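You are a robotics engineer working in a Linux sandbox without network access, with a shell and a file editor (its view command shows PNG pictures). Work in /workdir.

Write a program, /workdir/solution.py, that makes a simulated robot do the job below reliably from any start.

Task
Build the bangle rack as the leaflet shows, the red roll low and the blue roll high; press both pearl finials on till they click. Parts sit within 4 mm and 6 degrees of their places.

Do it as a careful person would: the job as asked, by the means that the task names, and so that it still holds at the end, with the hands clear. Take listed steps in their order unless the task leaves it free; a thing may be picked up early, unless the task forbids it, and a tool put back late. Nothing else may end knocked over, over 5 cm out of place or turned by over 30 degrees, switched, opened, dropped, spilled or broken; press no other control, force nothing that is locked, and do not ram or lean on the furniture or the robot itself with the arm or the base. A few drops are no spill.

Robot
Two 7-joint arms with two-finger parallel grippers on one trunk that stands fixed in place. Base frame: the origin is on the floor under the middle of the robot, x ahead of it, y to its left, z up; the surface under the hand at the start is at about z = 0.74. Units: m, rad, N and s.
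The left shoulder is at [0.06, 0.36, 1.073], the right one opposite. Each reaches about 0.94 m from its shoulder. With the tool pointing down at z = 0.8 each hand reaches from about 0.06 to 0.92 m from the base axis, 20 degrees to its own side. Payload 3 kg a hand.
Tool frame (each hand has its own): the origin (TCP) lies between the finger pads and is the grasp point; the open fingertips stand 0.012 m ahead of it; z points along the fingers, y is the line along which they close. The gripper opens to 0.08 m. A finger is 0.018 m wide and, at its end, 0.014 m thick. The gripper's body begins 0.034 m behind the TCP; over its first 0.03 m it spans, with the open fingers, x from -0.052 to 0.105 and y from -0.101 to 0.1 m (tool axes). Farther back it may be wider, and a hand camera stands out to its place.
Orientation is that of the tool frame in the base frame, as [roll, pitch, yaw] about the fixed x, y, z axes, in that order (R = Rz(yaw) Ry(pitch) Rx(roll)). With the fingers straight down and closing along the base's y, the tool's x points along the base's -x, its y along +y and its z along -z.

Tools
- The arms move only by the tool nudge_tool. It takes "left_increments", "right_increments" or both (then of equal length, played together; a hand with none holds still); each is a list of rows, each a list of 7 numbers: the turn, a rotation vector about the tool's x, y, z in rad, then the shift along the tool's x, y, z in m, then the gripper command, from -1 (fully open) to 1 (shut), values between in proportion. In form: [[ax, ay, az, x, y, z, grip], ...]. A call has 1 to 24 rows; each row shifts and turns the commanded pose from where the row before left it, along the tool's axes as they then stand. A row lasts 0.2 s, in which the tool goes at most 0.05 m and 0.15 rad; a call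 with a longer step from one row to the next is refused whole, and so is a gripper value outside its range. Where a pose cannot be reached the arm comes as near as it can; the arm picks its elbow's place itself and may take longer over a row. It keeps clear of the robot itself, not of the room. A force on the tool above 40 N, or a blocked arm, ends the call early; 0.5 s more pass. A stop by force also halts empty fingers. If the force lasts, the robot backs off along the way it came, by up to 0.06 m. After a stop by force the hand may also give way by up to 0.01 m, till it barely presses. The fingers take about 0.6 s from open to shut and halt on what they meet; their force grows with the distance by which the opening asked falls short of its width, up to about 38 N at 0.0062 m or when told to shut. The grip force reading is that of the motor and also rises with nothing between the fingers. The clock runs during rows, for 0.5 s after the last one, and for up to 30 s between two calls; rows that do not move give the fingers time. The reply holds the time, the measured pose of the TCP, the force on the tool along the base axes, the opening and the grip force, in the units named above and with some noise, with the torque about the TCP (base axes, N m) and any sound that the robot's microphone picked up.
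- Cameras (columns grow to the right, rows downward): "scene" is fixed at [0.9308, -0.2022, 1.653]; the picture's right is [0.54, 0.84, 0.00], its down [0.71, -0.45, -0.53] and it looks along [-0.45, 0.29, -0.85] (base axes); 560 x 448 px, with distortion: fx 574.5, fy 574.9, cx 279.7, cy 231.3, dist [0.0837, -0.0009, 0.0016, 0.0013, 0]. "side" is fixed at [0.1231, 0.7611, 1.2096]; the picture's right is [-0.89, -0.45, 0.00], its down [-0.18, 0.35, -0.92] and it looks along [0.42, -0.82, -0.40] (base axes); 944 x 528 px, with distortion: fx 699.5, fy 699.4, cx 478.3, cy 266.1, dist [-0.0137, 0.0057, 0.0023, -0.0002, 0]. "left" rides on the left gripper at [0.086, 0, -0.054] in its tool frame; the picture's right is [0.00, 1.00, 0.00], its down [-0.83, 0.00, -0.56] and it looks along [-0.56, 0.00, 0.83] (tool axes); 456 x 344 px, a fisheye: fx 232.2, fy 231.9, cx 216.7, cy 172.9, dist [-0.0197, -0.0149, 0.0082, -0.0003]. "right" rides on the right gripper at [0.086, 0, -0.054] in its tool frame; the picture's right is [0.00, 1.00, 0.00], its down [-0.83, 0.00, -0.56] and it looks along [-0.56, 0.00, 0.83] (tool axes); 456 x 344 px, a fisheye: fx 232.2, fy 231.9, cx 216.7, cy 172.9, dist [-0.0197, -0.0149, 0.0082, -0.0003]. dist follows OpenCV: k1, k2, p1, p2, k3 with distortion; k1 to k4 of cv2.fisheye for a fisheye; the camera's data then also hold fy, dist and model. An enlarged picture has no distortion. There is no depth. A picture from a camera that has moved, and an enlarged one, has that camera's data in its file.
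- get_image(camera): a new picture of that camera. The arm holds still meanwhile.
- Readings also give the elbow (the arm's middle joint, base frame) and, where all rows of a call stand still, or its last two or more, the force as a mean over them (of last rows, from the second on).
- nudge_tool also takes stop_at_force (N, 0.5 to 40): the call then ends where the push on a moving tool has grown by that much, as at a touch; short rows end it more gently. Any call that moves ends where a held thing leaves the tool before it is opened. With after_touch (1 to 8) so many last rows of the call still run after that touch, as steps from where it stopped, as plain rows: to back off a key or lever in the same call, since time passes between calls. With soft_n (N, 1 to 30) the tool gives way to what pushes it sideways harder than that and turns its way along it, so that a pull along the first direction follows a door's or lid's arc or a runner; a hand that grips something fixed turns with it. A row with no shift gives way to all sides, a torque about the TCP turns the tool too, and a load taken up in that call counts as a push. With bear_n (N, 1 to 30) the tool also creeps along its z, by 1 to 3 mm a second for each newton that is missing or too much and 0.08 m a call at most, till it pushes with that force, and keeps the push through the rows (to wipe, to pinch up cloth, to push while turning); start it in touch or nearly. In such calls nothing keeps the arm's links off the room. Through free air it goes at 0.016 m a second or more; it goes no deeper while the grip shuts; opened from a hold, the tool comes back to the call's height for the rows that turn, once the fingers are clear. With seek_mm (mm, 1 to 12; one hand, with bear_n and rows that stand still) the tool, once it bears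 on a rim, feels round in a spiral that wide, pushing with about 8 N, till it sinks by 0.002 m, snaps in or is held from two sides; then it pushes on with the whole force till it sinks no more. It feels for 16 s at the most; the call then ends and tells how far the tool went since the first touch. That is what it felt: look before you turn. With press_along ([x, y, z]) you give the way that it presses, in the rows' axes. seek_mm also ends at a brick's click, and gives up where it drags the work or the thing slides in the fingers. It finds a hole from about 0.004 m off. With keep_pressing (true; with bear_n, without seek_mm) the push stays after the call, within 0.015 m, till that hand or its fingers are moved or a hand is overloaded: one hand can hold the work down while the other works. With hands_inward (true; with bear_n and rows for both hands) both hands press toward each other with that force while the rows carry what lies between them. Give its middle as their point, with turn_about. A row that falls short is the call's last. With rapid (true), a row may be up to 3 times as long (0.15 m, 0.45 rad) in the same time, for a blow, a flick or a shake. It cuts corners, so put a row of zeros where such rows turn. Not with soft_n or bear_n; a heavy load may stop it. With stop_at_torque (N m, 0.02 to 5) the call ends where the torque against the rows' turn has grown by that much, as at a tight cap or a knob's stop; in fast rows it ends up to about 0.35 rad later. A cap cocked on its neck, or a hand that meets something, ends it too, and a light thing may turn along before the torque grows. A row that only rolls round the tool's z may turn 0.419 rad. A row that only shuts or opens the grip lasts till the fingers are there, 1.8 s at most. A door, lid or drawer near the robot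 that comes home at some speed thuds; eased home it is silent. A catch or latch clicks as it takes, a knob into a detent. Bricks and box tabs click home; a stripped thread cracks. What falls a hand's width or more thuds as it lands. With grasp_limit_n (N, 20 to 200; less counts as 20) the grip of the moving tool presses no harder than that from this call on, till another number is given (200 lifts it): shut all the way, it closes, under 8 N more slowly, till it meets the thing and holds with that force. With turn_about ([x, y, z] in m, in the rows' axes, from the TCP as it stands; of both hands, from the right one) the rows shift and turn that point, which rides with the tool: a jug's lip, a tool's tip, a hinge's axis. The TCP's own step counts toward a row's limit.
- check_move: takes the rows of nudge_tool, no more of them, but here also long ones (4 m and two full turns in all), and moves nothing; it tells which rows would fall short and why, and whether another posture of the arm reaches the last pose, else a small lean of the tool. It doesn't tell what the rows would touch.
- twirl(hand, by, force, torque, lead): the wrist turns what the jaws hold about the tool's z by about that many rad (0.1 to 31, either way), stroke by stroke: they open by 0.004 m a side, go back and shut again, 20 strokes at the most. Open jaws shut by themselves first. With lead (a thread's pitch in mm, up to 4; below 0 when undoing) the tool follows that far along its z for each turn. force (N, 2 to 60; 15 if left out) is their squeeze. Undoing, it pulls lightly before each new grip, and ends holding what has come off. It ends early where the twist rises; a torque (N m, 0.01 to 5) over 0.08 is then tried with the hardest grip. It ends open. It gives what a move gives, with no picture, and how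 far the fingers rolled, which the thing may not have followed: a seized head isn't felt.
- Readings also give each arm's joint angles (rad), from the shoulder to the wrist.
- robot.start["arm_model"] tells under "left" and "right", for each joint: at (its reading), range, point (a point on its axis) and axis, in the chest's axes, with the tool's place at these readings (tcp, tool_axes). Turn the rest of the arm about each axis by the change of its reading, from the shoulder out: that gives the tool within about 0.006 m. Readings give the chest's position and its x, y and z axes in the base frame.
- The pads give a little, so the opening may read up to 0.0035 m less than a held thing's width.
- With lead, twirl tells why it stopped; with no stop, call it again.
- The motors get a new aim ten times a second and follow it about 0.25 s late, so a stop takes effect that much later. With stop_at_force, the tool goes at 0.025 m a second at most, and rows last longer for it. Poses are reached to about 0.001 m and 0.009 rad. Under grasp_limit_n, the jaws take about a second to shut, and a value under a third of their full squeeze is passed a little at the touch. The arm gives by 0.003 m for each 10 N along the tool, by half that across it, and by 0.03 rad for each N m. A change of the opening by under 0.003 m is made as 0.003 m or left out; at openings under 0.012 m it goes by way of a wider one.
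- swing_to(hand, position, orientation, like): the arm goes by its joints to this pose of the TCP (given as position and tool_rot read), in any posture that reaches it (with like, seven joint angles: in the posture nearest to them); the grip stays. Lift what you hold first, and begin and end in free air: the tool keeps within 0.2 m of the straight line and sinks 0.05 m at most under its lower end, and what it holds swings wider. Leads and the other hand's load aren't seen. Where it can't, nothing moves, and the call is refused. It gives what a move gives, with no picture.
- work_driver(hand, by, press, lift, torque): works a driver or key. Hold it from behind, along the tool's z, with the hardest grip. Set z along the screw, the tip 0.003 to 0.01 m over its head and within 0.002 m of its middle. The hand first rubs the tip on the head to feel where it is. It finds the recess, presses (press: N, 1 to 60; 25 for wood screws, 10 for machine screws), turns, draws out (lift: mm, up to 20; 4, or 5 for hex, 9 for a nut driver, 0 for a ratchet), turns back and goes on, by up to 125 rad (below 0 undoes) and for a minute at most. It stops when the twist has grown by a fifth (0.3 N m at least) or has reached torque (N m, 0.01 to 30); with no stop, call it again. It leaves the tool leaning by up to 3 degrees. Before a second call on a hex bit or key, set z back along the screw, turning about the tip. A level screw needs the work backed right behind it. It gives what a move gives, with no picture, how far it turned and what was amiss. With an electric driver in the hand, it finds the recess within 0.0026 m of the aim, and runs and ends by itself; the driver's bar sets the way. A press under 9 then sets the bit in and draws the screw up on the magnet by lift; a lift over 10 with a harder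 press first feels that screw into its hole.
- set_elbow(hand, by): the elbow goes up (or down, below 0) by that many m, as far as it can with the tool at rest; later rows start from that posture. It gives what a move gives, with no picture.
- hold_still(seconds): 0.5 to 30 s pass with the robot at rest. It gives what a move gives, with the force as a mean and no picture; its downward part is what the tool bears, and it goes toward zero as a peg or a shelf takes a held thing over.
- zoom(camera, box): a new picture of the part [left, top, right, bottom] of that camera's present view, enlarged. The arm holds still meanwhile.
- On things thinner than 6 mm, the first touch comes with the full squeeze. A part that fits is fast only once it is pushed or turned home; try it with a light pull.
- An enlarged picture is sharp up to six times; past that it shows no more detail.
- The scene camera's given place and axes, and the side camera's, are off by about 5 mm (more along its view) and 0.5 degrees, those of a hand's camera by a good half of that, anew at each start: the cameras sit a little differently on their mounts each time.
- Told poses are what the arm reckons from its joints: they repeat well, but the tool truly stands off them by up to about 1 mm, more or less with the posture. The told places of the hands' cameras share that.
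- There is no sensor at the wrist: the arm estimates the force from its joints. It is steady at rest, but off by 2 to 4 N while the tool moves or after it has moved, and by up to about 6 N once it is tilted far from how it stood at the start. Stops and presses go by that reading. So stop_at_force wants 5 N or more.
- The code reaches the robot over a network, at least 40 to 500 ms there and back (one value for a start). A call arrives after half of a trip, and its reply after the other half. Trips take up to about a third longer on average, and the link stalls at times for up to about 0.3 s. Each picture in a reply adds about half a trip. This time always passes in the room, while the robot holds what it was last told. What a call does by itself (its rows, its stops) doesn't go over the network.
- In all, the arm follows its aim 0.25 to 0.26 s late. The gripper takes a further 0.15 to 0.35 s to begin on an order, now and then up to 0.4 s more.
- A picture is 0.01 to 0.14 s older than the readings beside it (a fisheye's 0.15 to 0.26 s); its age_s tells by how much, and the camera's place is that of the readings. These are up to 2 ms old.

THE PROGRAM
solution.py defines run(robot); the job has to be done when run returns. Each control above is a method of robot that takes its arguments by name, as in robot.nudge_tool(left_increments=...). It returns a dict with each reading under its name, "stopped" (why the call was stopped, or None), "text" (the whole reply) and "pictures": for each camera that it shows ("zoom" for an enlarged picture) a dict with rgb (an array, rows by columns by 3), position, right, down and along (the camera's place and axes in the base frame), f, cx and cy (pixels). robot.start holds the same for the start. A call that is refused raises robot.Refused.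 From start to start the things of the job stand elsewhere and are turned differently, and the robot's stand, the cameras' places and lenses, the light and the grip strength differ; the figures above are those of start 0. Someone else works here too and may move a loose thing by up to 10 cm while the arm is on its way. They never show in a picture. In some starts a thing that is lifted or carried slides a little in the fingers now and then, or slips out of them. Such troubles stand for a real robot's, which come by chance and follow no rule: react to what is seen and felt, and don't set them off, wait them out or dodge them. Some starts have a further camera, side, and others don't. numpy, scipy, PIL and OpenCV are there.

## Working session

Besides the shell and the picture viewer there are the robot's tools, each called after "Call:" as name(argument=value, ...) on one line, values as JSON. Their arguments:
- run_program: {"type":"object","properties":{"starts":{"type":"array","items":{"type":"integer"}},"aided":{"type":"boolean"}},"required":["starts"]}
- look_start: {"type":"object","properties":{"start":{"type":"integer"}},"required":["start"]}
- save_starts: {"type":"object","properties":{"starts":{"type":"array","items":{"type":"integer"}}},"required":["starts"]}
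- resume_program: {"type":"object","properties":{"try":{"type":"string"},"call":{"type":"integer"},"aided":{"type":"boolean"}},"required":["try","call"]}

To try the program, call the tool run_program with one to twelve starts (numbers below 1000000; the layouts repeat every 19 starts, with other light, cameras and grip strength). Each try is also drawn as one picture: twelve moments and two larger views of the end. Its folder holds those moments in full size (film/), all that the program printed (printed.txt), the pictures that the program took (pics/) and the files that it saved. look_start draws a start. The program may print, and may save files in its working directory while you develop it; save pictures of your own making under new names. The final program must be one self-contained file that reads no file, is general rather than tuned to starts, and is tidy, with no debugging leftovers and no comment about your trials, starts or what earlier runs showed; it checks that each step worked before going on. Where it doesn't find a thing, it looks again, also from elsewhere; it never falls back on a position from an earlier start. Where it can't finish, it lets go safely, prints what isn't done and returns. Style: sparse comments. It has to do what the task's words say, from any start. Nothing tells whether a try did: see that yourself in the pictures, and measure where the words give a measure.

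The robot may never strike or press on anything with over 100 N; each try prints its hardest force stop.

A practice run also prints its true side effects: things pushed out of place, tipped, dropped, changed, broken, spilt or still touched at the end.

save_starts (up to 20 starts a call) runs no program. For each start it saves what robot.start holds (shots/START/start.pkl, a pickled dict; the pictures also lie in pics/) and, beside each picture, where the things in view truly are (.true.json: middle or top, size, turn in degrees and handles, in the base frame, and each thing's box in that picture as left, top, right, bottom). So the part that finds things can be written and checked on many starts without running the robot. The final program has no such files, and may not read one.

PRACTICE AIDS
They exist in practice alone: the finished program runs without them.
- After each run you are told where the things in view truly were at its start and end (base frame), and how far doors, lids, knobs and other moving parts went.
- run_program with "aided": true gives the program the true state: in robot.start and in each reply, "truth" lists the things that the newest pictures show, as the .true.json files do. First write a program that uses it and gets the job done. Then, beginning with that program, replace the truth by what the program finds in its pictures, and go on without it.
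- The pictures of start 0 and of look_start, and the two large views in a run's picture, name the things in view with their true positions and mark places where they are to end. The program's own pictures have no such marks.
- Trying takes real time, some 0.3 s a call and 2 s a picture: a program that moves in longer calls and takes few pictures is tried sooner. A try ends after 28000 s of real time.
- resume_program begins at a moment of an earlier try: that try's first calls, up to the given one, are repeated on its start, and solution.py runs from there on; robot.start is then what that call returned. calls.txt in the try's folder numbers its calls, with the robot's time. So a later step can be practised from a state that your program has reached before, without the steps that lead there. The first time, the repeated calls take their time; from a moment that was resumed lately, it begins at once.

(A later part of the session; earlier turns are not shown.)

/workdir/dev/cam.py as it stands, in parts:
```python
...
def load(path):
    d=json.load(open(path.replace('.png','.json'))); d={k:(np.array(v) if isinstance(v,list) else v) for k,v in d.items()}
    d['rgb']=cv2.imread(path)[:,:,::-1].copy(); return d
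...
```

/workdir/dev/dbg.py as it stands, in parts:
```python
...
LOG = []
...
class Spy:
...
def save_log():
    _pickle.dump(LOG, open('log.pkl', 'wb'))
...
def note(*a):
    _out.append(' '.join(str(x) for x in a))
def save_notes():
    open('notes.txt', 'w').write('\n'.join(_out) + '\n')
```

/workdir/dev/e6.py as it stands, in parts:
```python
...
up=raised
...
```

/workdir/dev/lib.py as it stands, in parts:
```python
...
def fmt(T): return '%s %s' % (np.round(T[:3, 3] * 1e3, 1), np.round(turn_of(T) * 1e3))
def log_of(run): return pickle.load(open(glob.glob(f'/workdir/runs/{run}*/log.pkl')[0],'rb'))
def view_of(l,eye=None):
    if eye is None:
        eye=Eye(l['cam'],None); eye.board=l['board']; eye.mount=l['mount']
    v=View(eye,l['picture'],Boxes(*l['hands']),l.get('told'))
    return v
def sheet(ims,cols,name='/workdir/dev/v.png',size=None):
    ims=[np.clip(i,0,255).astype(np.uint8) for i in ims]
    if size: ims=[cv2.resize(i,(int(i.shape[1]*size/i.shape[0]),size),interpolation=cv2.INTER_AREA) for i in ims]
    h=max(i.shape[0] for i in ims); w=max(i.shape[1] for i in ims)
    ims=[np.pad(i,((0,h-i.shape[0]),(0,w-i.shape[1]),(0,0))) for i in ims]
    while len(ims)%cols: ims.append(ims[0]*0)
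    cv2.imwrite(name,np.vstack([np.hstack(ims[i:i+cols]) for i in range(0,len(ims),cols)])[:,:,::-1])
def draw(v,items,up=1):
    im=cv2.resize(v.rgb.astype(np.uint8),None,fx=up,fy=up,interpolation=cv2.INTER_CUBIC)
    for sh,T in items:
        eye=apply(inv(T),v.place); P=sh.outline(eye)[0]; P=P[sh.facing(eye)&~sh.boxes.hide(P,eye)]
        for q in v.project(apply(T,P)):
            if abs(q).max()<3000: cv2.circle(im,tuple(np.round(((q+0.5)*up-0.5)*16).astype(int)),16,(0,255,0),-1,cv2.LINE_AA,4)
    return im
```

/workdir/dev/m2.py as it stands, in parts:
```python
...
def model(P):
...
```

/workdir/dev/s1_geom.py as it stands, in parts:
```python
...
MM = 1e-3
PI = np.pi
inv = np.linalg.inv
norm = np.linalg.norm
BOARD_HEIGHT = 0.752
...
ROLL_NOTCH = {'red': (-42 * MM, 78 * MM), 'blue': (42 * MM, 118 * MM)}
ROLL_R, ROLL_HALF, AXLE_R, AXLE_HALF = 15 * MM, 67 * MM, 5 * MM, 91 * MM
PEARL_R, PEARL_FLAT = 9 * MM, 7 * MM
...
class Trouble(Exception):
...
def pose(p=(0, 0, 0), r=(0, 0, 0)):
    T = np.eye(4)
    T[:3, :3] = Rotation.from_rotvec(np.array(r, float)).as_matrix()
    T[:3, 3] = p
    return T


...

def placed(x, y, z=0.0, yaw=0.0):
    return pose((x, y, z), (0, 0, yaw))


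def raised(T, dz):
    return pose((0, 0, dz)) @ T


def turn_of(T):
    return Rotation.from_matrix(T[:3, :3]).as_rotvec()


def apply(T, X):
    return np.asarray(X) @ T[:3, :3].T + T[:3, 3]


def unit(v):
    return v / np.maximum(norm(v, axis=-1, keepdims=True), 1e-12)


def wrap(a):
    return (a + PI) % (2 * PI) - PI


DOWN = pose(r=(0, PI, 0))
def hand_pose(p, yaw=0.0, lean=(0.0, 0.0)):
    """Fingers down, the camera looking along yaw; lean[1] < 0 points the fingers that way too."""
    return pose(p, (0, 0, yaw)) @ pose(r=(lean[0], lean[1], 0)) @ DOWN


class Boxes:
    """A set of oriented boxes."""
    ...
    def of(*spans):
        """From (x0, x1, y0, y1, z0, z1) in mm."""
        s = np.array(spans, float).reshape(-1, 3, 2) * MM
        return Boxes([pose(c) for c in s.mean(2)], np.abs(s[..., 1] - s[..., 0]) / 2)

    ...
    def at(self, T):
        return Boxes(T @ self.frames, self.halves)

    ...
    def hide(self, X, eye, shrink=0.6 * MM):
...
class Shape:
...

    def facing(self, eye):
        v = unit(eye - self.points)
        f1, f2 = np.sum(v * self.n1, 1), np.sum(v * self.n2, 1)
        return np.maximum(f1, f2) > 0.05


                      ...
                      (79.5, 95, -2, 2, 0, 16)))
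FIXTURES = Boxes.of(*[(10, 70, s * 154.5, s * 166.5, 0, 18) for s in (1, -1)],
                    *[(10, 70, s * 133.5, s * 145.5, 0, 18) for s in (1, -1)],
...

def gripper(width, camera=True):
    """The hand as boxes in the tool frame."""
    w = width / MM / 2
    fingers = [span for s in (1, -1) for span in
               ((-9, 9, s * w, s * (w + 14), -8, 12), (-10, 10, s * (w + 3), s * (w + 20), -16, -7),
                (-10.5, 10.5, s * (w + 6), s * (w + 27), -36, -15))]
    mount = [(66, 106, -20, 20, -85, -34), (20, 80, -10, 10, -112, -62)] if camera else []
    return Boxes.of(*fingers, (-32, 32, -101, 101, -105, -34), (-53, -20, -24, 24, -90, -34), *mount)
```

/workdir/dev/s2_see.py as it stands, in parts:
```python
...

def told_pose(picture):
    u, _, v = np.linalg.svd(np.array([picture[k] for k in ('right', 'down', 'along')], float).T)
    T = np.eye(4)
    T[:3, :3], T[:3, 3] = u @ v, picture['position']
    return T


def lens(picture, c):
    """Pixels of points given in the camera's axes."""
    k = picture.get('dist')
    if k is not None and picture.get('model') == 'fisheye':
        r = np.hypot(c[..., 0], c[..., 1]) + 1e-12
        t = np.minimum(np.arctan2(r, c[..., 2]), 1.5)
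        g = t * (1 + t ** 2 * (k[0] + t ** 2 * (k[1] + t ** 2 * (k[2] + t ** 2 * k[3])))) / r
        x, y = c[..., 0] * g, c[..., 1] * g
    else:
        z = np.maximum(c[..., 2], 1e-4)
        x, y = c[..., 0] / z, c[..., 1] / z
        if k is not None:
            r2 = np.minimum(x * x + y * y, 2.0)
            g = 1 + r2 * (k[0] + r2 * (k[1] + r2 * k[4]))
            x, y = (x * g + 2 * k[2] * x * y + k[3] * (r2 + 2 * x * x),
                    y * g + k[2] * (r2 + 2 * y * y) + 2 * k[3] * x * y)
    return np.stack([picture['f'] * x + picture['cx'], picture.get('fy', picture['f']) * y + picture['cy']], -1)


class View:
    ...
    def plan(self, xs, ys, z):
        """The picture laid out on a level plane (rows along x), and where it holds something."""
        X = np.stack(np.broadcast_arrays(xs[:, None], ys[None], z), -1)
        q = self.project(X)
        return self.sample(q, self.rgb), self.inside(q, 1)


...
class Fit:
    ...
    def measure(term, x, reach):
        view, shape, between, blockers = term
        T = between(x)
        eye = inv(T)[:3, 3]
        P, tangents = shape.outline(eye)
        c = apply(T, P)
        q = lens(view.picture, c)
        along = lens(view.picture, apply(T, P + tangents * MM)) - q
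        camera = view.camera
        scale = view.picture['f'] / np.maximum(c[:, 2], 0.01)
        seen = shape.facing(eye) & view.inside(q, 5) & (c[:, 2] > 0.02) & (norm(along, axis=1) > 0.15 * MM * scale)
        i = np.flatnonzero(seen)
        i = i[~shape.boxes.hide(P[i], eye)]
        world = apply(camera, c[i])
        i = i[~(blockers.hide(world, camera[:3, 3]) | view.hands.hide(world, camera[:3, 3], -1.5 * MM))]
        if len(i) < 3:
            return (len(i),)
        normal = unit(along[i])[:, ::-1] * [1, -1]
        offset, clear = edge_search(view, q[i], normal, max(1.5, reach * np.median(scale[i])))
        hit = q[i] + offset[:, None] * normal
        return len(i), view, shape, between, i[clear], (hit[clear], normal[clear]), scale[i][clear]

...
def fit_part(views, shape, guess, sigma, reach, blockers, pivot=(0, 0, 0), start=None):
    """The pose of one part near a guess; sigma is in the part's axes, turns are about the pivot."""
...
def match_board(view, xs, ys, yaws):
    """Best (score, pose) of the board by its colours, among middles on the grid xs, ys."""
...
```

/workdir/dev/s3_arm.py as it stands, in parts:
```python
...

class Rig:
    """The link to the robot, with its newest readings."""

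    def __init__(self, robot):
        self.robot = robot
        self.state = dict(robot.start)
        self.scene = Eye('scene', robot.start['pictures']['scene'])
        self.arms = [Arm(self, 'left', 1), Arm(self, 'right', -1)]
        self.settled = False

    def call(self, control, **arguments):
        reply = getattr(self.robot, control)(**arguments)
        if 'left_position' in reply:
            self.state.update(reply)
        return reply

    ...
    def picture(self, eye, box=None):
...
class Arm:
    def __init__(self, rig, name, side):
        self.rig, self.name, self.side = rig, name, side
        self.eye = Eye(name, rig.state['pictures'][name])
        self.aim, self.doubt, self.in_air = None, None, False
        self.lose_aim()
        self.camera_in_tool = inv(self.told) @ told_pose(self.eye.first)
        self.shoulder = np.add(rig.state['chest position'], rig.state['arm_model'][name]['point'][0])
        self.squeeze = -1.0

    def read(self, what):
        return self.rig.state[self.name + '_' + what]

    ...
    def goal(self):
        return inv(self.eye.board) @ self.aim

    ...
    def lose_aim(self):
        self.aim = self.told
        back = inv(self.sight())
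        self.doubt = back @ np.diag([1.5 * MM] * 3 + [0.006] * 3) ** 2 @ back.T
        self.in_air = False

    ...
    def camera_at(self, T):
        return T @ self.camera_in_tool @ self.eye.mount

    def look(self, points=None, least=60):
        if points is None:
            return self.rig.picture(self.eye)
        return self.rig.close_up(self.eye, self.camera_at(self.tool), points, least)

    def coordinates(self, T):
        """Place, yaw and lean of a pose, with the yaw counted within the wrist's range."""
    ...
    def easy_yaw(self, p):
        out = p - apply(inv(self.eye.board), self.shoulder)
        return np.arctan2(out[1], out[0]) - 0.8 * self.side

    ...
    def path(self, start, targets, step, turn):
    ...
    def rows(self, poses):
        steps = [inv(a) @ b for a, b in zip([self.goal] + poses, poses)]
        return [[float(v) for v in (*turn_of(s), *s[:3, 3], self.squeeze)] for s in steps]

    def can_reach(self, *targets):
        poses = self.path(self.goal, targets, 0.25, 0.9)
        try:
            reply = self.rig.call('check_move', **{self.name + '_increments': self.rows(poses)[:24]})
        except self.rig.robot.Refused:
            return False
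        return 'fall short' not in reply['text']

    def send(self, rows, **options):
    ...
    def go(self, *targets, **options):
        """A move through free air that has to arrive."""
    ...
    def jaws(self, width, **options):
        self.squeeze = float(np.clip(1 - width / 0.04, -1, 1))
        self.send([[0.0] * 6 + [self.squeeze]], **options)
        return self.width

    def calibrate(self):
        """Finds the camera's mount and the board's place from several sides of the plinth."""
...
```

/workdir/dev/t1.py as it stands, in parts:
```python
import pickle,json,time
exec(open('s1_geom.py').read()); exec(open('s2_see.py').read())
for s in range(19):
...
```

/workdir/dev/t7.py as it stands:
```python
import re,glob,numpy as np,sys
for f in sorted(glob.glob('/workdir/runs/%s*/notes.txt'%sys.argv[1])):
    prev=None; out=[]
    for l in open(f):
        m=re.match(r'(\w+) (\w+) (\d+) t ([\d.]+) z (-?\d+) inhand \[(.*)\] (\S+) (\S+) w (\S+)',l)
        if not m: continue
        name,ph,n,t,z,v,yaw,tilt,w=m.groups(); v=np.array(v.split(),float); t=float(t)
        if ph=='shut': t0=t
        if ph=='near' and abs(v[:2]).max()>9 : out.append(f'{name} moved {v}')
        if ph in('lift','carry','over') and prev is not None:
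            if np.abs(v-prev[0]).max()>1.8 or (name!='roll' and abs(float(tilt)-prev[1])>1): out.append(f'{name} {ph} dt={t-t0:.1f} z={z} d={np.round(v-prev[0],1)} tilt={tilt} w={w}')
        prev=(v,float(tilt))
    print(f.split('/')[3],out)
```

```bash
cd /workdir; python3 dev/t7.py 011; for s in 152 171 190; do echo "== $s"; grep -E "TROUBLE|thud|left the tool|END|snap" runs/011_start$s/notes.txt | cut -c1-120; done; grep -vE " (near|lift|in|shut) " runs/011_start171/notes.txt | sed 's/inhand.*el/el/' | cut -c1-150
```

```text
011_start152 ['end moved [19.4  0.7 76.5]', 'end moved [19.5  0.6 76.2]', 'end moved [19.8  0.2 76. ]', 'end moved [19.8 -0.1 75.8]']
011_start171 ['end moved [18.4  0.  75.8]', 'end moved [18.4 -0.1 75.7]', 'end lift dt=1.2 z=140 d=[-7.6  0.1 27.7] tilt=0 w=0.0071', 'end carry dt=3.8 z=161 d=[-4.7 12.9  0.6] tilt=13 w=0.0077', 'end over dt=6.1 z=139 d=[ 1.   2.3 -0.5] tilt=15 w=0.008', 'end moved [19.4  0.3 75.4]', 'end moved [19.6  0.1 75.6]', 'rail lift dt=1.2 z=45 d=[ 0.2  0.2 13.1] tilt=0 w=0.0032', 'roll lift dt=1.1 z=47 d=[-0.1  2.   1.5] tilt=12 w=0.0273']
011_start190 ['end moved [19.3  0.2 75.5]', 'end moved [19.5  0.  76.2]', 'end moved [19.4 -0.5 76.5]', 'end moved [19.5 -0.4 76.7]']
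== 152
TROUBLE roll the left hand was stopped: stopped in row 2 (left hand): the force on the tool passed its limit at 40 N (th
END the right hand was stopped: stopped in row 17 (right hand): the arm was blocked (forearm on something outside); the 
== 171
END the right hand was stopped: stopped in row 17 (right hand): the arm was blocked (forearm on something outside); the 
== 190
   #12 nudge_tool ['stopped in row 5 (left hand): the held thing left the tool; the commanded pose is now the measured o
TROUBLE end the left hand was stopped: stopped in row 5 (left hand): the held thing left the tool; the commanded pose is
END the right hand was stopped: stopped in row 17 (right hand): the arm was blocked (forearm on something outside); the 
end high 5 t 10.5 z 311 el [0.16 0.33 1.38] [ 0.2  0.1  0.1  2.  -0.   1.1  0.3]
end carry 12 t 21.4 z 161 el [0.21 0.3  1.36] [ 0.3  0.3  0.2  2.2 -0.1  0.7  0.5]
end over 14 t 23.7 z 139 el [0.22 0.3  1.35] [ 0.3  0.3  0.2  2.2 -0.1  0.7  0.5]
up 18 t 28.4 z 219 el [0.18 0.31 1.37] [ 0.3  0.2  0.2  2.2 -0.   0.8  0.5]
park 19 t 31.7 z 317 el [-0.08  0.37  1.37] [-0.1 -0.7 -0.2  2.7 -0.1  1.1 -0.2]
[([22.0, 63.0, 26.0], 101.0, 90), ([35.0, -150.0, 70.0], 90.0, 0)]
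end high 21 t 38.6 z 310 el [ 0.14 -0.32  1.39] [ 0.7  0.  -0.2  2.1  0.   1.1 -2.7]
end carry 29 t 55.2 z 160 el [ 0.18 -0.2   1.33] [ 1.2  0.4 -0.6  2.   0.3  0.8  0.3]
end over 31 t 57.5 z 137 el [ 0.19 -0.2   1.32] [ 1.1  0.5 -0.6  2.   0.4  0.7  0.3]
up 35 t 63.2 z 220 el [ 0.17 -0.23  1.35] [ 1.2  0.3 -0.6  2.   0.2  0.9  0.4]
park 36 t 67.1 z 318 el [-0.09 -0.53  1.31] [ 0.6 -0.9 -0.8  2.7 -0.6  1.3  0.3]
[([22.0, 63.0, 26.0], -174.0, 90), ([5.0, -75.0, 74.0], -90.0, 0)]
rail high 38 t 71.5 z 215 el [0.12 0.31 1.39] [ 0.6 -0.   0.1  2.4  0.   0.8 -0.9]
rail carry 45 t 83.0 z 154 el [0.21 0.27 1.35] [ 0.6  0.3  0.   2.1 -0.   0.7 -1. ]
rail over 47 t 85.1 z 136 el [0.21 0.26 1.34] [ 0.6  0.3  0.   2.1 -0.   0.7 -1. ]
up 51 t 91.2 z 220 el [0.18 0.28 1.37] [ 0.5  0.2  0.1  2.1 -0.   0.9 -1. ]
park 52 t 94.7 z 317 el [-0.08  0.37  1.37] [-0.  -0.7 -0.2  2.7 -0.2  1.1 -0.1]
[([0.0, 3.0, 92.0], -90.0, 9)]
roll high 54 t 98.2 z 217 el [0.12 0.35 1.4 ] [ 0.2 -0.1 -0.   2.4 -0.   0.9 -0.1]
roll carry 61 t 112.0 z 187 el [0.15 0.3  1.38] [ 0.4  0.1  0.2  2.4 -0.7  0.4 -0.3]
roll over 63 t 114.7 z 108 el [0.21 0.27 1.35] [ 0.5  0.3  0.1  2.4 -1.   0.3 -0. ]
up 67 t 120.1 z 219 el [0.12 0.31 1.39] [ 0.4 -0.   0.2  2.5 -0.6  0.4 -0.4]
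park 68 t 123.8 z 318 el [-0.09  0.38  1.36] [ 0.  -0.7 -0.3  2.7 -0.2  1.1 -0.1]
[([-40.0, 1.0, 65.0], -91.0, 38), ([0.0, -295.0, 13.0], -95.0, 14)]
roll high 70 t 128.0 z 213 el [ 0.17 -0.44  1.37] [ 1.8 -0.3 -1.6  2.3 -0.6  0.9 -0.8]
roll carry 77 t 142.0 z 183 el [ 0.34 -0.36  1.24] [ 2.9 -0.9 -1.9  1.7 -0.9  1.2 -0.4]
roll over 79 t 144.4 z 148 el [ 0.35 -0.37  1.21] [ 2.9 -1.  -1.9  1.7 -1.   1.2 -0.4]
up 83 t 150.2 z 220 el [ 0.34 -0.37  1.23] [ 2.8 -1.  -1.8  1.7 -1.   1.3 -0.4]
elbow 84 t 151.3 z 220 el [ 0.33 -0.36  1.26] [ 2.9 -0.9 -1.9  1.7 -0.8  1.2 -0.4]
t: 151.3
left_position: [0.3797, 0.4499, 1.0697]
left_tool_rot: [3.14, -0.002, -3.14]
left_contact_force: [0.0, -0.6, -0.5]
left_wrist_torque: [0.08, -0.04, 0.06]
left_width: 0.0403
left_gripper_force: 0.0
left_joint angles: [-0.002, -0.71, -0.25, 2.705, -0.182, 1.138, -0.113]
left_elbow: [-0.0849, 0.3801, 1.3649]
right_position: [0.5806, 0.0402, 0.9721]
right_tool_rot: [3.14, 0.003, -1.571]
right_contact_force: [0.3, 0.6, 0.9]
right_wrist_torque: [-0.19, -0.04, -0.07]
right_width: 0.0405
right_gripper_force: 0.1
right_joint angles: [2.855, -0.852, -1.93, 1.693, -0.845, 1.218, -0.435]
right_elbow: [0.328, -0.3578, 1.259]
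right hand out of reach, approached as far as the arm can: row 1
chest position: [-0.0002, 0.0001, 1.0729]
chest axes: [[1.0, 0.0, 0.0001], [0.0, 1.0, 0.0], [-0.0001, 0.0, 1.0]]
```

```bash
cd /workdir/dev; cat > t6.py <<'E'
from lib import *
s=pickle.load(open('/workdir/shots/0/start.pkl','rb'))
m=s['arm_model']['right']
for k,v in m.items(): print(k,v)
L=log_of('009_start19'); L8=log_of('008')
xs=np.arange(-0.2,0.2,0.0005); ys=np.arange(-0.32,0.32,0.0005)
v=view_of(L8[17]); a,ok=v.plan(xs,ys,0.004)
v=view_of(L[13]); b,ok=v.plan(xs,ys,0.004)
v=view_of(L8[18]); c,ok=v.plan(xs,ys,0.004); a[ok]=c[ok]
im=np.where((ys>0)[None,:,None],a,b).astype(np.uint8).copy()
for x in range(-200,200,20):
    i=int((x+200)*2); cv2.line(im,(0,i),(8,i),(255,0,0)); cv2.putText(im,str(x),(10,i+4),0,0.35,(255,0,0))
    for y in range(-320,320,20): cv2.circle(im,(int((y+320)*2),i),1,(0,255,0),-1)
for y in range(-320,320,20):
    j=int((y+320)*2); cv2.putText(im,str(y),(j-12,12),0,0.35,(255,0,0))
sheet([im],1)
E
python3 t6.py
```

```text
at [0.13212, -0.29042, 0.13369, 2.51746, 0.04852, 0.91281, 0.23056]
range [[-2.86234, 2.86234], [-1.72788, 1.72788], [-2.86234, 2.86234], [0.10472, 3.03687], [-2.86234, 2.86234], [-0.57596, 3.12414], [-3.64774, 2.07694]]
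point [[0.06, -0.36, 0.0], [0.06, -0.36, 0.0], [-0.0297, -0.3719, 0.3028], [0.0465, -0.3507, 0.3262], [0.3904, -0.2658, 0.1565], [0.3904, -0.2658, 0.1565], [0.476, -0.2457, 0.0495]]
axis [[0.0, 0.0, 1.0], [-0.1318, 0.9913, 0.0], [-0.2839, -0.0377, 0.9581], [-0.2572, 0.9656, -0.0382], [0.7702, 0.181, -0.6116], [-0.2286, 0.9735, 0.0002], [-0.0002, 0.0002, -1.0]]
slides [False, False, False, False, False, False, False]
tcp [0.476, -0.2457, -0.0505]
tool_axes [[-1.0, 0.0, 0.0002], [0.0, 1.0, 0.0002], [-0.0002, 0.0002, -1.0]]
```

View /workdir/dev/v.png

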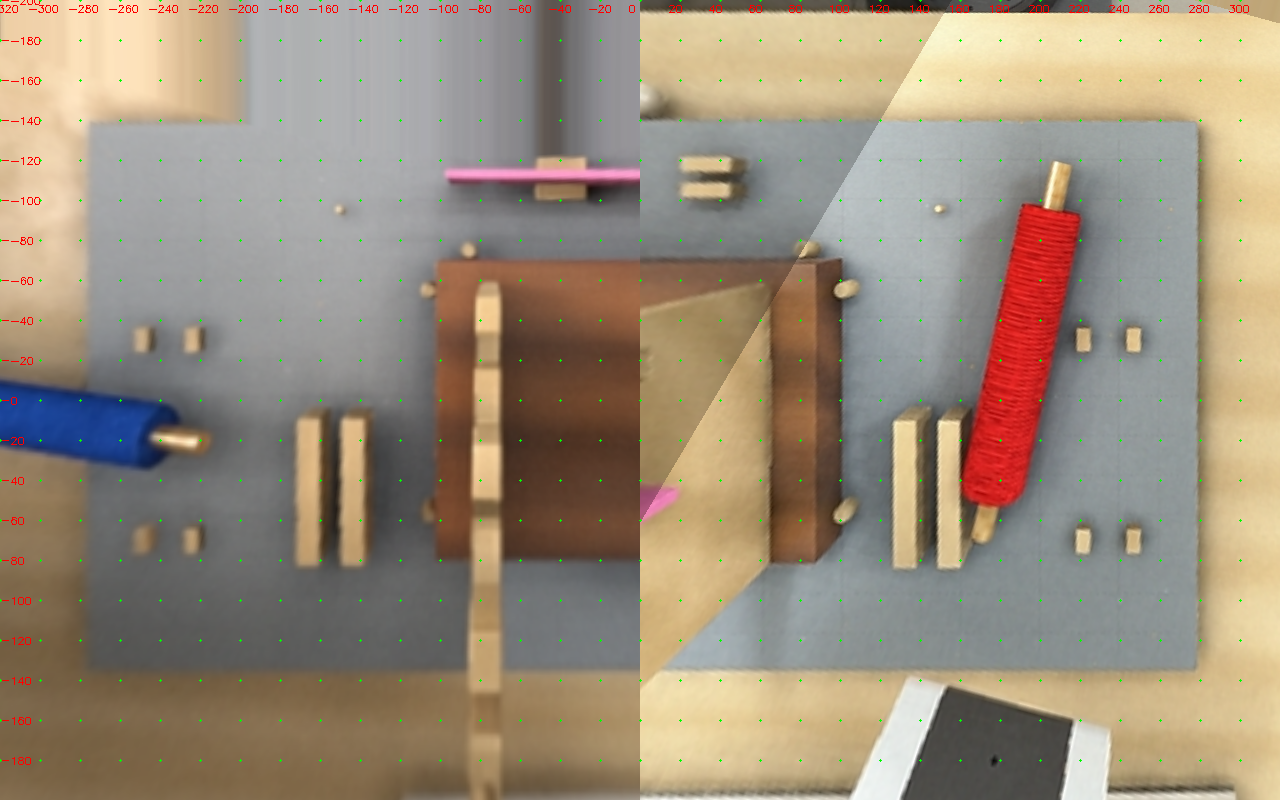

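```bash
cd /workdir/dev; python3 - <<'E'
s=open('s1_geom.py').read()
s=s.replace('''    def facing(self, eye):
        v = unit(eye - self.points)
        f1, f2 = np.sum(v * self.n1, 1), np.sum(v * self.n2, 1)
        return np.maximum(f1, f2) > 0.05
''','''    def visible(self, eye):
        v = unit(eye - self.points)
        f1, f2 = np.sum(v * self.n1, 1), np.sum(v * self.n2, 1)
        return (np.maximum(f1, f2) > 0.05) & ~self.boxes.hide(self.points, eye)


class Roll:
    """A thick cylinder on a thin axle, along x."""

    def __init__(self):
        side = ROLL_R / MM * np.cos(PI / 4)
        half = ROLL_HALF / MM
        body = Boxes.of((-half, half, -15, 15, -6.2, 6.2))
        self.boxes = sum((body.at(pose(r=(k * PI / 4, 0, 0))) for k in range(4)), Boxes.of((-91, 91, -5, 5, -5, 5)))
        stub = np.linspace(ROLL_HALF + 3 * MM, AXLE_HALF - 2 * MM, 8)
        lines = [(x, ROLL_R) for x in np.linspace(-1, 1, 26) * (ROLL_HALF - 3 * MM)]
        lines += [(x, AXLE_R) for x in np.concatenate([stub, -stub])]
        self.lines = np.array([(x, r, s) for x, r in lines for s in (1, -1)])
        self.rims = np.array([(s * x, r, a) for s in (1, -1) for x, r, n in ((ROLL_HALF, ROLL_R, 24), (AXLE_HALF, AXLE_R, 16))
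                              for a in np.arange(n) * 2 * PI / n])
        self.points = self.outline(np.array([0, 0, 1.0]))[0]

    def outline(self, eye):
        x, r, s = self.lines.T
        grazing = s * np.arccos(np.minimum(r / np.hypot(eye[1], eye[2]), 1))
        x, r, a = np.concatenate([np.stack([x, r, grazing], 1), self.rims]).T
        a = a + np.arctan2(eye[2], eye[1])
        tangents = np.stack([0 * a, -np.sin(a), np.cos(a)], 1)
        tangents[:len(s)] = 1, 0, 0
        return np.stack([x, r * np.cos(a), r * np.sin(a)], 1), tangents

    def visible(self, eye):
        P = self.outline(eye)[0]
        v = eye - P
        seen = (np.sum(v[:, 1:] * P[:, 1:], 1) > -1e-9) | (v[:, 0] * P[:, 0] > 0)
        t = (np.sign(P[:, 0]) * ROLL_HALF - P[:, 0]) / (v[:, 0] + 1e-12)
        behind = (np.abs(P[:, 0]) > ROLL_HALF + MM) & (t > 0) & (norm((P + t[:, None] * v)[:, 1:], axis=1) < ROLL_R + MM)
        return seen & ~behind


class Pearl:
    """A ball; its flat and its hole face along -z."""

    def __init__(self):
        cube = Boxes.of((-9, 9, -3.8, 3.8, -7, 9))
        self.boxes = sum((cube.at(placed(0, 0, 0, k * PI / 4)) for k in range(4)), Boxes())
        self.points = np.concatenate([np.eye(3), -np.eye(3)]) * PEARL_R

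    def outline(self, eye):
        d = norm(eye)
        u = unit(np.cross(eye, [0.61, 0.79, 0.03]))
        v = np.cross(eye / d, u)
        a = (np.arange(48) * PI / 24)[:, None]
        ring = np.cos(a) * u + np.sin(a) * v
        return eye * (PEARL_R / d) ** 2 + ring * PEARL_R * np.sqrt(1 - (PEARL_R / d) ** 2), np.cross(eye / d, ring)

    def visible(self, eye):
        return self.outline(eye)[0][:, 2] > -PEARL_FLAT
''')
s=s.replace("        side = ROLL_R / MM * np.cos(PI / 4)\n","")
i=s.index('FIXTURES ='); j=s.index('def gripper')
s=s[:i]+'''ROLL, PEARL = Roll(), Pearl()
FIXTURES = Boxes.of(*[span for s in (1, -1) for span in (
    (10, 70, s * 154.5, s * 166.5, 0, 18), (10, 70, s * 133.5, s * 145.5, 0, 18),
    (-120.5, -112.5, s * 28, s * 52, 0, 12), (-107.5, -99.5, s * 28, s * 52, 0, 12),
    *[(x - 5, x + 5, s * (y - 3), s * (y + 3), 0, 7) for x in (-30, 70) for y in (222, 248)],
    *[(x - 3.5, x + 3.5, s * (y - 3.5), s * (y + 3.5), 0, 13) for x, y in ((-74, 85), (74, 85), (-55, 104), (55, 104))],
    (-97, -93, s * 148, s * 152, 0, 5))])
GROUND = Boxes.of((-600, 600, -900, 900, -60, -12))


'''+s[j:]
open('s1_geom.py','w').write(s)
s=open('s2_see.py').read()
s=s.replace("shape.facing(eye) &","shape.visible(eye) &").replace("        i = i[~shape.boxes.hide(P[i], eye)]\n","")
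open('s2_see.py','w').write(s)
s=open('lib.py').read()
s=s.replace("P=P[sh.facing(eye)&~sh.boxes.hide(P,eye)]","P=P[sh.visible(eye)]")
open('lib.py','w').write(s)

s=open('s3_arm.py').read()
s=s.replace('''class Rig:
''','''class Chain:
    """An arm's joints, for choosing postures."""

    def __init__(self, model, chest):
        self.rest = np.array(model['at'])
        self.low, self.high = np.array(model['range']).T + [[0.12], [-0.12]]
        self.points = apply(chest, model['point'])
        self.axes = unit(np.array(model['axis']) @ chest[:3, :3].T)
        self.tool = chest @ frame(model['tool_axes'], model['tcp'])

    def forward(self, q):
        turns = Rotation.from_rotvec(self.axes * (q - self.rest)[:, None]).as_matrix()
        T, step, points, axes = np.eye(4), np.eye(4), [], []
        for R, p, a in zip(turns, self.points, self.axes):
            points.append(T[:3, :3] @ p + T[:3, 3])
            axes.append(T[:3, :3] @ a)
            step[:3, :3], step[:3, 3] = R, p - R @ p
            T = T @ step
        return T @ self.tool, np.array(points), np.array(axes)

    def solve(self, T, swivels=(0.0, 0.35, -0.35)):
        """Joint angles with the elbow up, or None."""
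        out = T[:3, 3] - 0.15 * T[:3, 2] - self.points[0]
        if norm(out) > 0.85:
            return None
        free = [0, 1, 3, 4, 5, 6]
        for swivel in swivels:
            q = np.array([np.arctan2(out[1], out[0]), 0.2, swivel, 2.0, 0, 0.9, 0])
            now = self.forward(q)[0]
            q[6] = wrap(turn_of(inv(now) @ T)[2] + 0.8) - 0.8
            for _ in range(30):
                now, points, axes = self.forward(q)
                miss = np.concatenate([T[:3, 3] - now[:3, 3], 0.3 * turn_of(T @ now.T)])
                if norm(miss) < 0.5 * MM:
                    break
                J = np.concatenate([np.cross(axes, now[:3, 3] - points), 0.3 * axes], 1)[free].T
                step = J.T @ np.linalg.solve(J @ J.T + 2e-4 * np.eye(6), miss)
                q[free] += step / max(1, np.abs(step).max() / 0.5)
                q[6] = wrap(q[6] + 0.8) - 0.8
            if norm(miss) < 0.5 * MM and (q > self.low).all() and (q < self.high).all() and q[3] > 0.65:
                return q
        return None


class Rig:
''')
s=s.replace("turn_of(T @ now.T)","turn_of(T[:3, :3] @ now[:3, :3].T)")
s=s.replace('''        self.shoulder = np.add(rig.state['chest position'], rig.state['arm_model'][name]['point'][0])
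''','''        self.chain = Chain(rig.state['arm_model'][name], frame(rig.state['chest axes'], rig.state['chest position']))
''')
s=s.replace("self.shoulder)","self.chain.points[0])")
s=s.replace('''    def can_reach(self, *targets):
        poses = self.path(self.goal, targets, 0.25, 0.9)
        try:
            reply = self.rig.call('check_move', **{self.name + '_increments': self.rows(poses)[:24]})
        except self.rig.robot.Refused:
            return False
        return 'fall short' not in reply['text']
''','''    def posture(self, T):
        return self.chain.solve(self.eye.board @ T)

    def swing(self, T):
        """By the joints to a pose high over the work, which also brings the elbow back up."""
        q, aim = self.posture(T), self.eye.board @ T
        if q is None:
            return self.go(T)
        self.rig.settled = False
        try:
            reply = self.rig.call('swing_to', hand=self.name, position=aim[:3, 3].tolist(), like=q.tolist(),
                                  orientation=Rotation.from_matrix(aim[:3, :3]).as_euler('xyz').tolist())
        except self.rig.robot.Refused:
            return self.go(T)
        self.lose_aim()
        if reply['stopped']:
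            raise Trouble('the %s arm was stopped: %s' % (self.name, reply['stopped']))
''')
open('s3_arm.py','w').write(s)
s=open('s1_geom.py').read()
s=s.replace('''def placed(''','''def frame(axes, p):
    u, _, v = np.linalg.svd(np.array(axes, float).T)
    T = np.eye(4)
    T[:3, :3], T[:3, 3] = u @ v, p
    return T


def placed(''')
open('s1_geom.py','w').write(s)
s=open('s2_see.py').read()
i=s.index('def told_pose'); j=s.index('def lens')
s=s[:i]+'''def told_pose(picture):
    return frame([picture[k] for k in ('right', 'down', 'along')], picture['position'])


'''+s[j:]
open('s2_see.py','w').write(s)
E
cat >> lib.py <<'E'
class FakeRobot:
    def __init__(s,n): s.start=pickle.load(open(f'/workdir/shots/{n}/start.pkl','rb'))
def truth_of(n): return json.load(open(glob.glob(f'/workdir/shots/{n}/**/*scene.true.json',recursive=True)[0]))
E
cat > t6.py <<'E'
from lib import *
rig=Rig(FakeRobot(0))
for a in rig.arms:
    q=np.array(a.read('joint angles')); print(fmt(inv(a.chain.forward(q)[0])@a.told))
    t=time.time(); print(a.chain.solve(a.told),q,time.time()-t)
R=rig.arms[1]
print(fmt(R.chain.forward(np.array([2.855, -0.852, -1.93, 1.693, -0.845, 1.218, -0.435]))[0]@inv(DOWN)))
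for T in (hand_pose((0.58,0.04,0.97),PI/2),hand_pose((0.7,0.115,0.9),0),hand_pose((0.3,0.0,0.76),0),hand_pose((0.45,-0.36,1.08),0),hand_pose((0.55,-0.1,0.88),PI/2,(0,-1.5)),hand_pose((0.55,-0.1,0.88),0,(0,0.6))):
    t=time.time(); print(R.chain.solve(T),time.time()-t)
L=log_of('009_start19')
# roll dims
for idx,G in (((15,16),placed(-0.03,0.235,0.019,np.radians(-15))),((21,22),placed(0.003,-0.295,0.013,np.radians(-95)))):
  for half in (65,66,67,68,69,70):
    globals()['ROLL_HALF']=half*MM
    import lib; lib.ROLL_HALF=half*MM
    sh=Roll()
    vs=[view_of(L[i]) for i in idx]
    f=fit_part(vs,sh,G,[.01,.01,.01,1e-4,.15,.1],6*MM,Boxes())
    print(half,fmt(f.pose),round(f.share,2),round(np.mean(np.minimum(abs(f.rest),1e-3))*1e3,3))
E
python3 t6.py
```

```text
[-0.2  0.2  0.3] [-1.  1. -1.]
[ 0.30476387 -0.13812023  0.          2.19600426  0.00312184  1.08706795  0.30760914] [ 0.216 -0.14   0.086  2.197  0.017  1.086  0.297] 0.0010383129119873047
[-0.  -0.4 -0.1] [ 1. -0.  2.]
[ 0.26883384 -0.28785226  0.          2.51739858 -0.00077471  0.9121898   0.27009169] [ 0.133 -0.29   0.134  2.517  0.049  0.913  0.23 ] 0.0009870529174804688
[580.7  40.4 972.1] [   4.   -2. 1571.]
[ 0.65547012  0.42311663  0.          1.75189693 -0.00004524  0.96644594 -0.91490155] 0.0005557537078857422
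[ 0.63823871  1.08329479  0.          0.80425996 -0.00004349  1.25348485  0.63867479] 0.0008180141448974609
[ 0.9827748   0.40064867  0.          2.57306623 -0.00023782  0.16786962  0.98338355] 0.0008096694946289062
[-0.00016349 -0.49367488  0.          2.54247237 -0.0000475   1.09271128  0.00023439] 0.0006344318389892578
[ 0.12921934  0.5531405   0.          2.19436499  1.66360243  1.45575833 -2.74832148] 0.0010633468627929688
[0.40935475 0.58643261 0.         1.70782487 0.22983446 1.41188614 0.30720606] 0.0006344318389892578
65 [-32.  235.8  17.7] [  -6.  -47. -248.] 0.76 0.268
66 [-30.9 235.5  17. ] [  -5.  -36. -248.] 0.81 0.249
67 [-30.  235.3  16.2] [  -3.  -26. -248.] 0.81 0.26
68 [-29.3 235.1  16.9] [  -0.   -1. -248.] 0.84 0.196
69 [-29.4 235.1  16.5] [   1.    9. -248.] 0.8 0.204
70 [-27.6 234.7  15.4] [   2.   14. -248.] 0.72 0.223
65 [   5.7 -295.1   10.5] [  142.   130. -1651.] 0.75 0.229
66 [   5.6 -296.    11.1] [  143.   131. -1651.] 0.81 0.227
67 [   5.6 -295.8   11.4] [  139.   127. -1651.] 0.81 0.239
68 [   5.6 -296.    10.8] [  143.   131. -1651.] 0.88 0.198
69 [   5.6 -295.9   10.4] [  134.   123. -1652.] 0.76 0.231
70 [   5.6 -295.9    9.9] [  133.   122. -1652.] 0.72 0.217
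```

```bash
cd /workdir/dev; sed -i 's/15 \* MM, 67 \* MM/15 * MM, 68 * MM/' s1_geom.py; cat > t6.py <<'E'
from lib import *
import lib
L=log_of('009_start19')
ims=[]
for idx,G in (((15,16),placed(-0.03,0.235,0.019,np.radians(-15))),((21,22),placed(0.003,-0.295,0.013,np.radians(-95)))):
  vs=[view_of(L[i]) for i in idx]
  for R,A in ((14.5,5),(15.5,5),(15,4.5),(15,5.5),(15,5)):
    lib.ROLL_R=R*MM; lib.AXLE_R=A*MM
    sh=Roll()
    f=fit_part(vs,sh,G,[.01,.01,.01,1e-4,.15,.1],6*MM,Boxes())
    print(R,A,fmt(f.pose),round(f.share,2),round(np.mean(np.minimum(abs(f.rest),1e-3))*1e3,3))
  ims+=[draw(v,[(sh,f.pose)],2) for v in vs[1:]]
v=view_of(L[18]); tool=L[18]['arms']['left'][0]
f=fit_part([v],ROLL,tool,[.01,.001,.01,1e-4,.15,.02],6*MM,Boxes()); print(fmt(inv(tool)@f.pose),f.share,f.spread*1e3)
ims.append(draw(v,[(ROLL,f.pose)],2))
v=view_of(L[24]); tool=L[24]['arms']['right'][0]
f=fit_part([v],ROLL,tool,[.01,.001,.01,1e-4,.15,.02],20*MM,Boxes()); print(fmt(inv(tool)@f.pose),f.share,f.spread*1e3)
ims.append(draw(v,[(ROLL,f.pose)],2))
sheet([i[:,230:690] for i in ims],4)
E
python3 t6.py
```

```text
14.5 5 [-29.4 235.1  19.4] [   3.   22. -248.] 0.86 0.193
15.5 5 [-29.3 235.1  13.6] [  -5.  -42. -249.] 0.54 0.355
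15 4.5 [-29.4 235.3  15.9] [  -3.  -21. -252.] 0.72 0.261
15 5.5 [-29.4 235.2  16.4] [  -1.   -8. -249.] 0.74 0.274
15 5 [-29.3 235.1  16.9] [  -0.   -1. -248.] 0.84 0.196
14.5 5 [   5.6 -296.1   12.2] [  132.   121. -1652.] 0.93 0.184
15.5 5 [   5.8 -295.3    8. ] [  172.   157. -1648.] 0.61 0.354
15 4.5 [   5.6 -296.    10.9] [  144.   132. -1653.] 0.8 0.279
15 5.5 [   5.6 -295.9   10.4] [  145.   133. -1651.] 0.71 0.286
15 5 [   5.6 -296.    10.8] [  143.   131. -1651.] 0.88 0.198
[-1.7  0.1  3.6] [   0. -102.   -6.] 0.782608695652174 [ 0.23991527  0.26707771  0.9084302   0.1        13.33889085  4.32647109]
[2.3 0.3 2.8] [ -0. -58.   2.] 0.7681159420289855 [ 0.17020668  0.30686943  1.17614573  0.1        17.65707631  5.10722788]
```

View /workdir/dev/v.png

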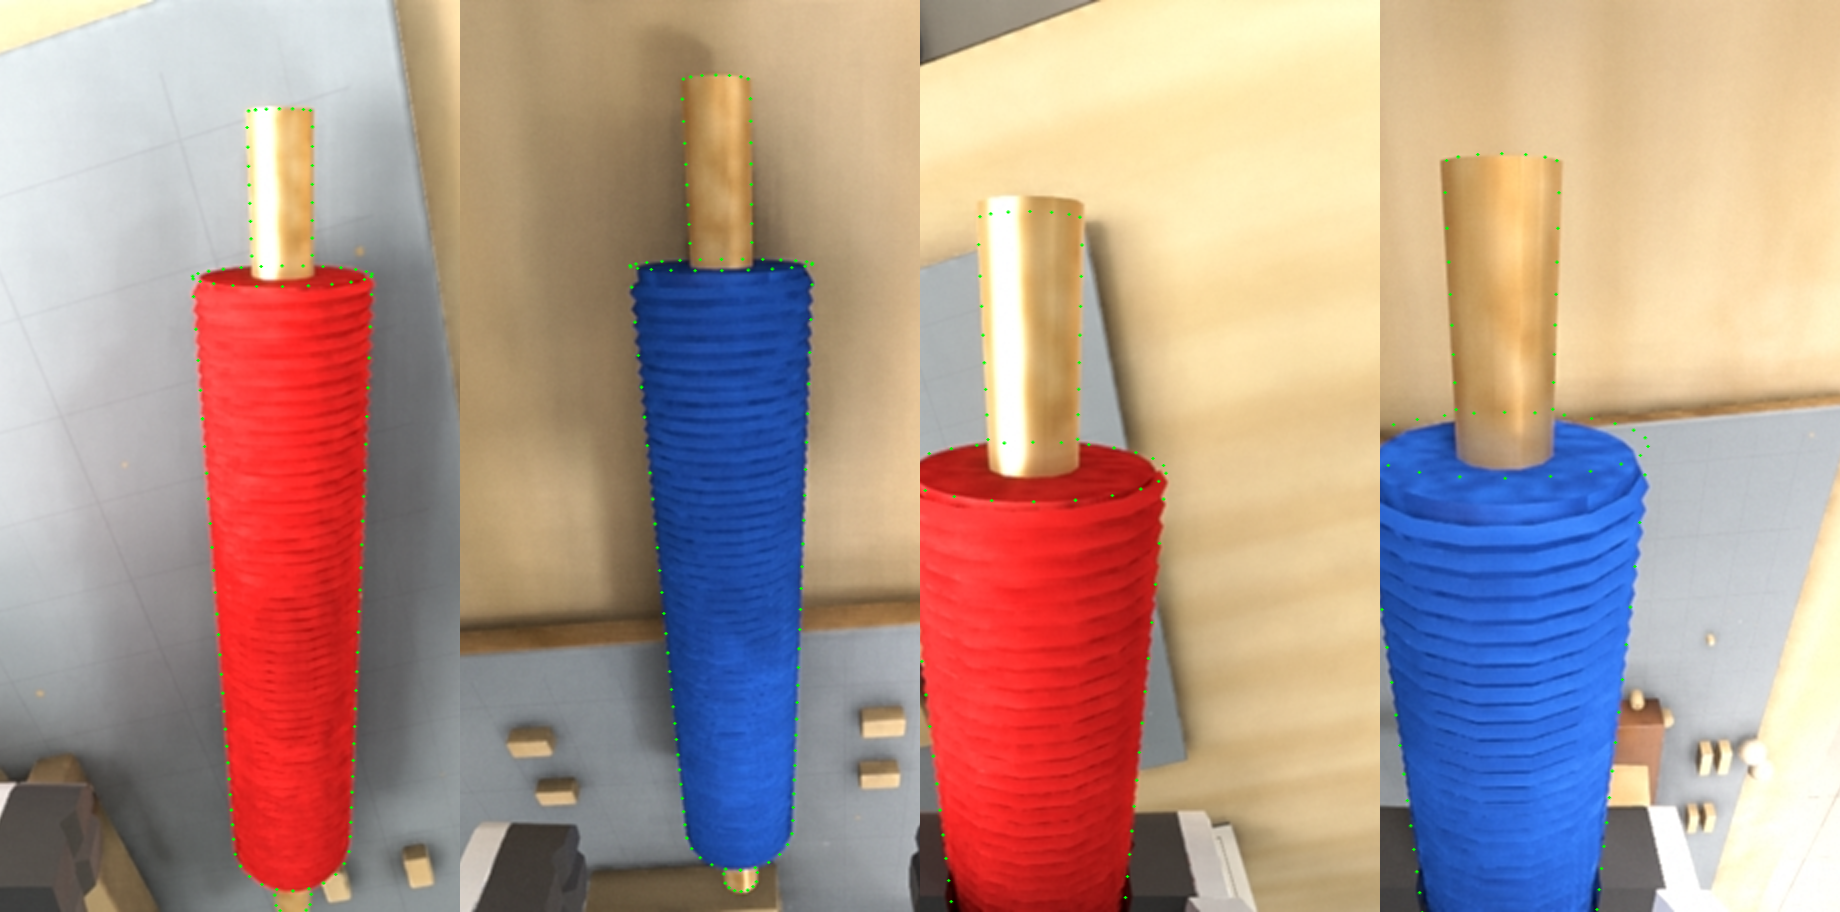

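```bash
cd /workdir/dev; python3 - <<'E'
s=open('s3_arm.py').read()
s=s.replace('''    def look(self, points=None''','''    def viewpoint(self, target, yaw, elevation, distance, aside=0.0):
        """The hand's pose from which its camera looks along yaw and down at the target."""
        ray = np.array([np.cos(yaw) * np.cos(elevation), np.sin(yaw) * np.cos(elevation), -np.sin(elevation)])
        T = hand_pose((0, 0, 0), yaw + aside, (0, max(elevation - 1.05, 0) + min(elevation - 0.7, 0)))
        return pose(target - distance * ray - self.camera_at(T)[:3, 3]) @ T

    def look(self, points=None''')
open('s3_arm.py','w').write(s)
E
cat > e7.py <<'E'
def find_board(rig):
    e=rig.scene; e.board=placed(0,0,BOARD_HEIGHT); v=View(e,e.first)
    sc,T=match_board(v,np.arange(0.3,0.8,0.004),np.arange(-0.3,0.3,0.004),np.radians(np.arange(-40,41,4)))
    e.board=e.board@T
    for a in rig.arms: a.eye.board=e.board.copy()
def rise(a):
    if a.goal[2,3]<0.245: a.go(raised(a.goal,0.25-a.goal[2,3]))
def park(a):
    rise(a); a.swing(inv(a.eye.board)@hand_pose((0.42,0.38*a.side,1.08))); note('park',a.name,a.read('joint angles'),a.read('elbow'),a.rig.state['t'])
def run(robot):
  np.set_printoptions(suppress=True)
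  try:
    robot=Spy(robot); rig=Rig(robot); find_board(rig)
    P=np.array([t for t in robot.truth if t['name']=='rack plinth'][0]['centre'])-[0,0,0.011]
    seen=list(robot.truth)
    for a in rig.arms: park(a)
    rig.picture(rig.scene); LOG[-1]['tag']='scene'
    for a in rig.arms:
        f=a.calibrate()
        note(a.name,'board',fmt(pose(-P)@a.eye.board),'share',round(f.share,2))
        a.jaws(0.08); rise(a)
        for x,y in ((0.04,0.08),(-0.02,0.3)):
            a.swing(a.viewpoint(np.array([x,y*a.side,0]),-0.3*a.side,1.45,0.33)); a.look(); LOG[-1]['tag']='survey'; seen+=robot.truth
        park(a)
    fins=[]
    for t in seen:
        c=np.array(t['centre'])-P
        if 'finial' in t['name'] and all(norm(c-o)>0.012 for o in fins): fins.append(c)
    for k,c in enumerate(fins):
        a=rig.arms[0] if c[1]>0 else rig.arms[1]
        first=True
        for yaw in (0.0,-1.0,-2.1,-3.1,1.0,2.1):
            for aside in (0,0.6,-0.6):
                T=a.viewpoint(c,yaw*a.side,0.95,0.29,aside)
                ok=a.posture(T) is not None and T[0,3]<0.2
                if ok: break
            if not ok: continue
            if first or abs(a.coordinates(T)[3]-a.coordinates(a.goal)[3])>2: rise(a); a.swing(raised(T,0.07))
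            a.go(T); first=False
            a.look(c,30); LOG[-1]['tag']='fin%d'%k; LOG[-1]['at']=c
        park(a)
  except Trouble as e: note('END',e)
  finally:
    for l in LOG: l['P']=P
    save_log(); save_notes()
E
cat s1_geom.py s2_see.py s3_arm.py dbg.py e7.py > ../solution.py
```

```text
(no output)
```

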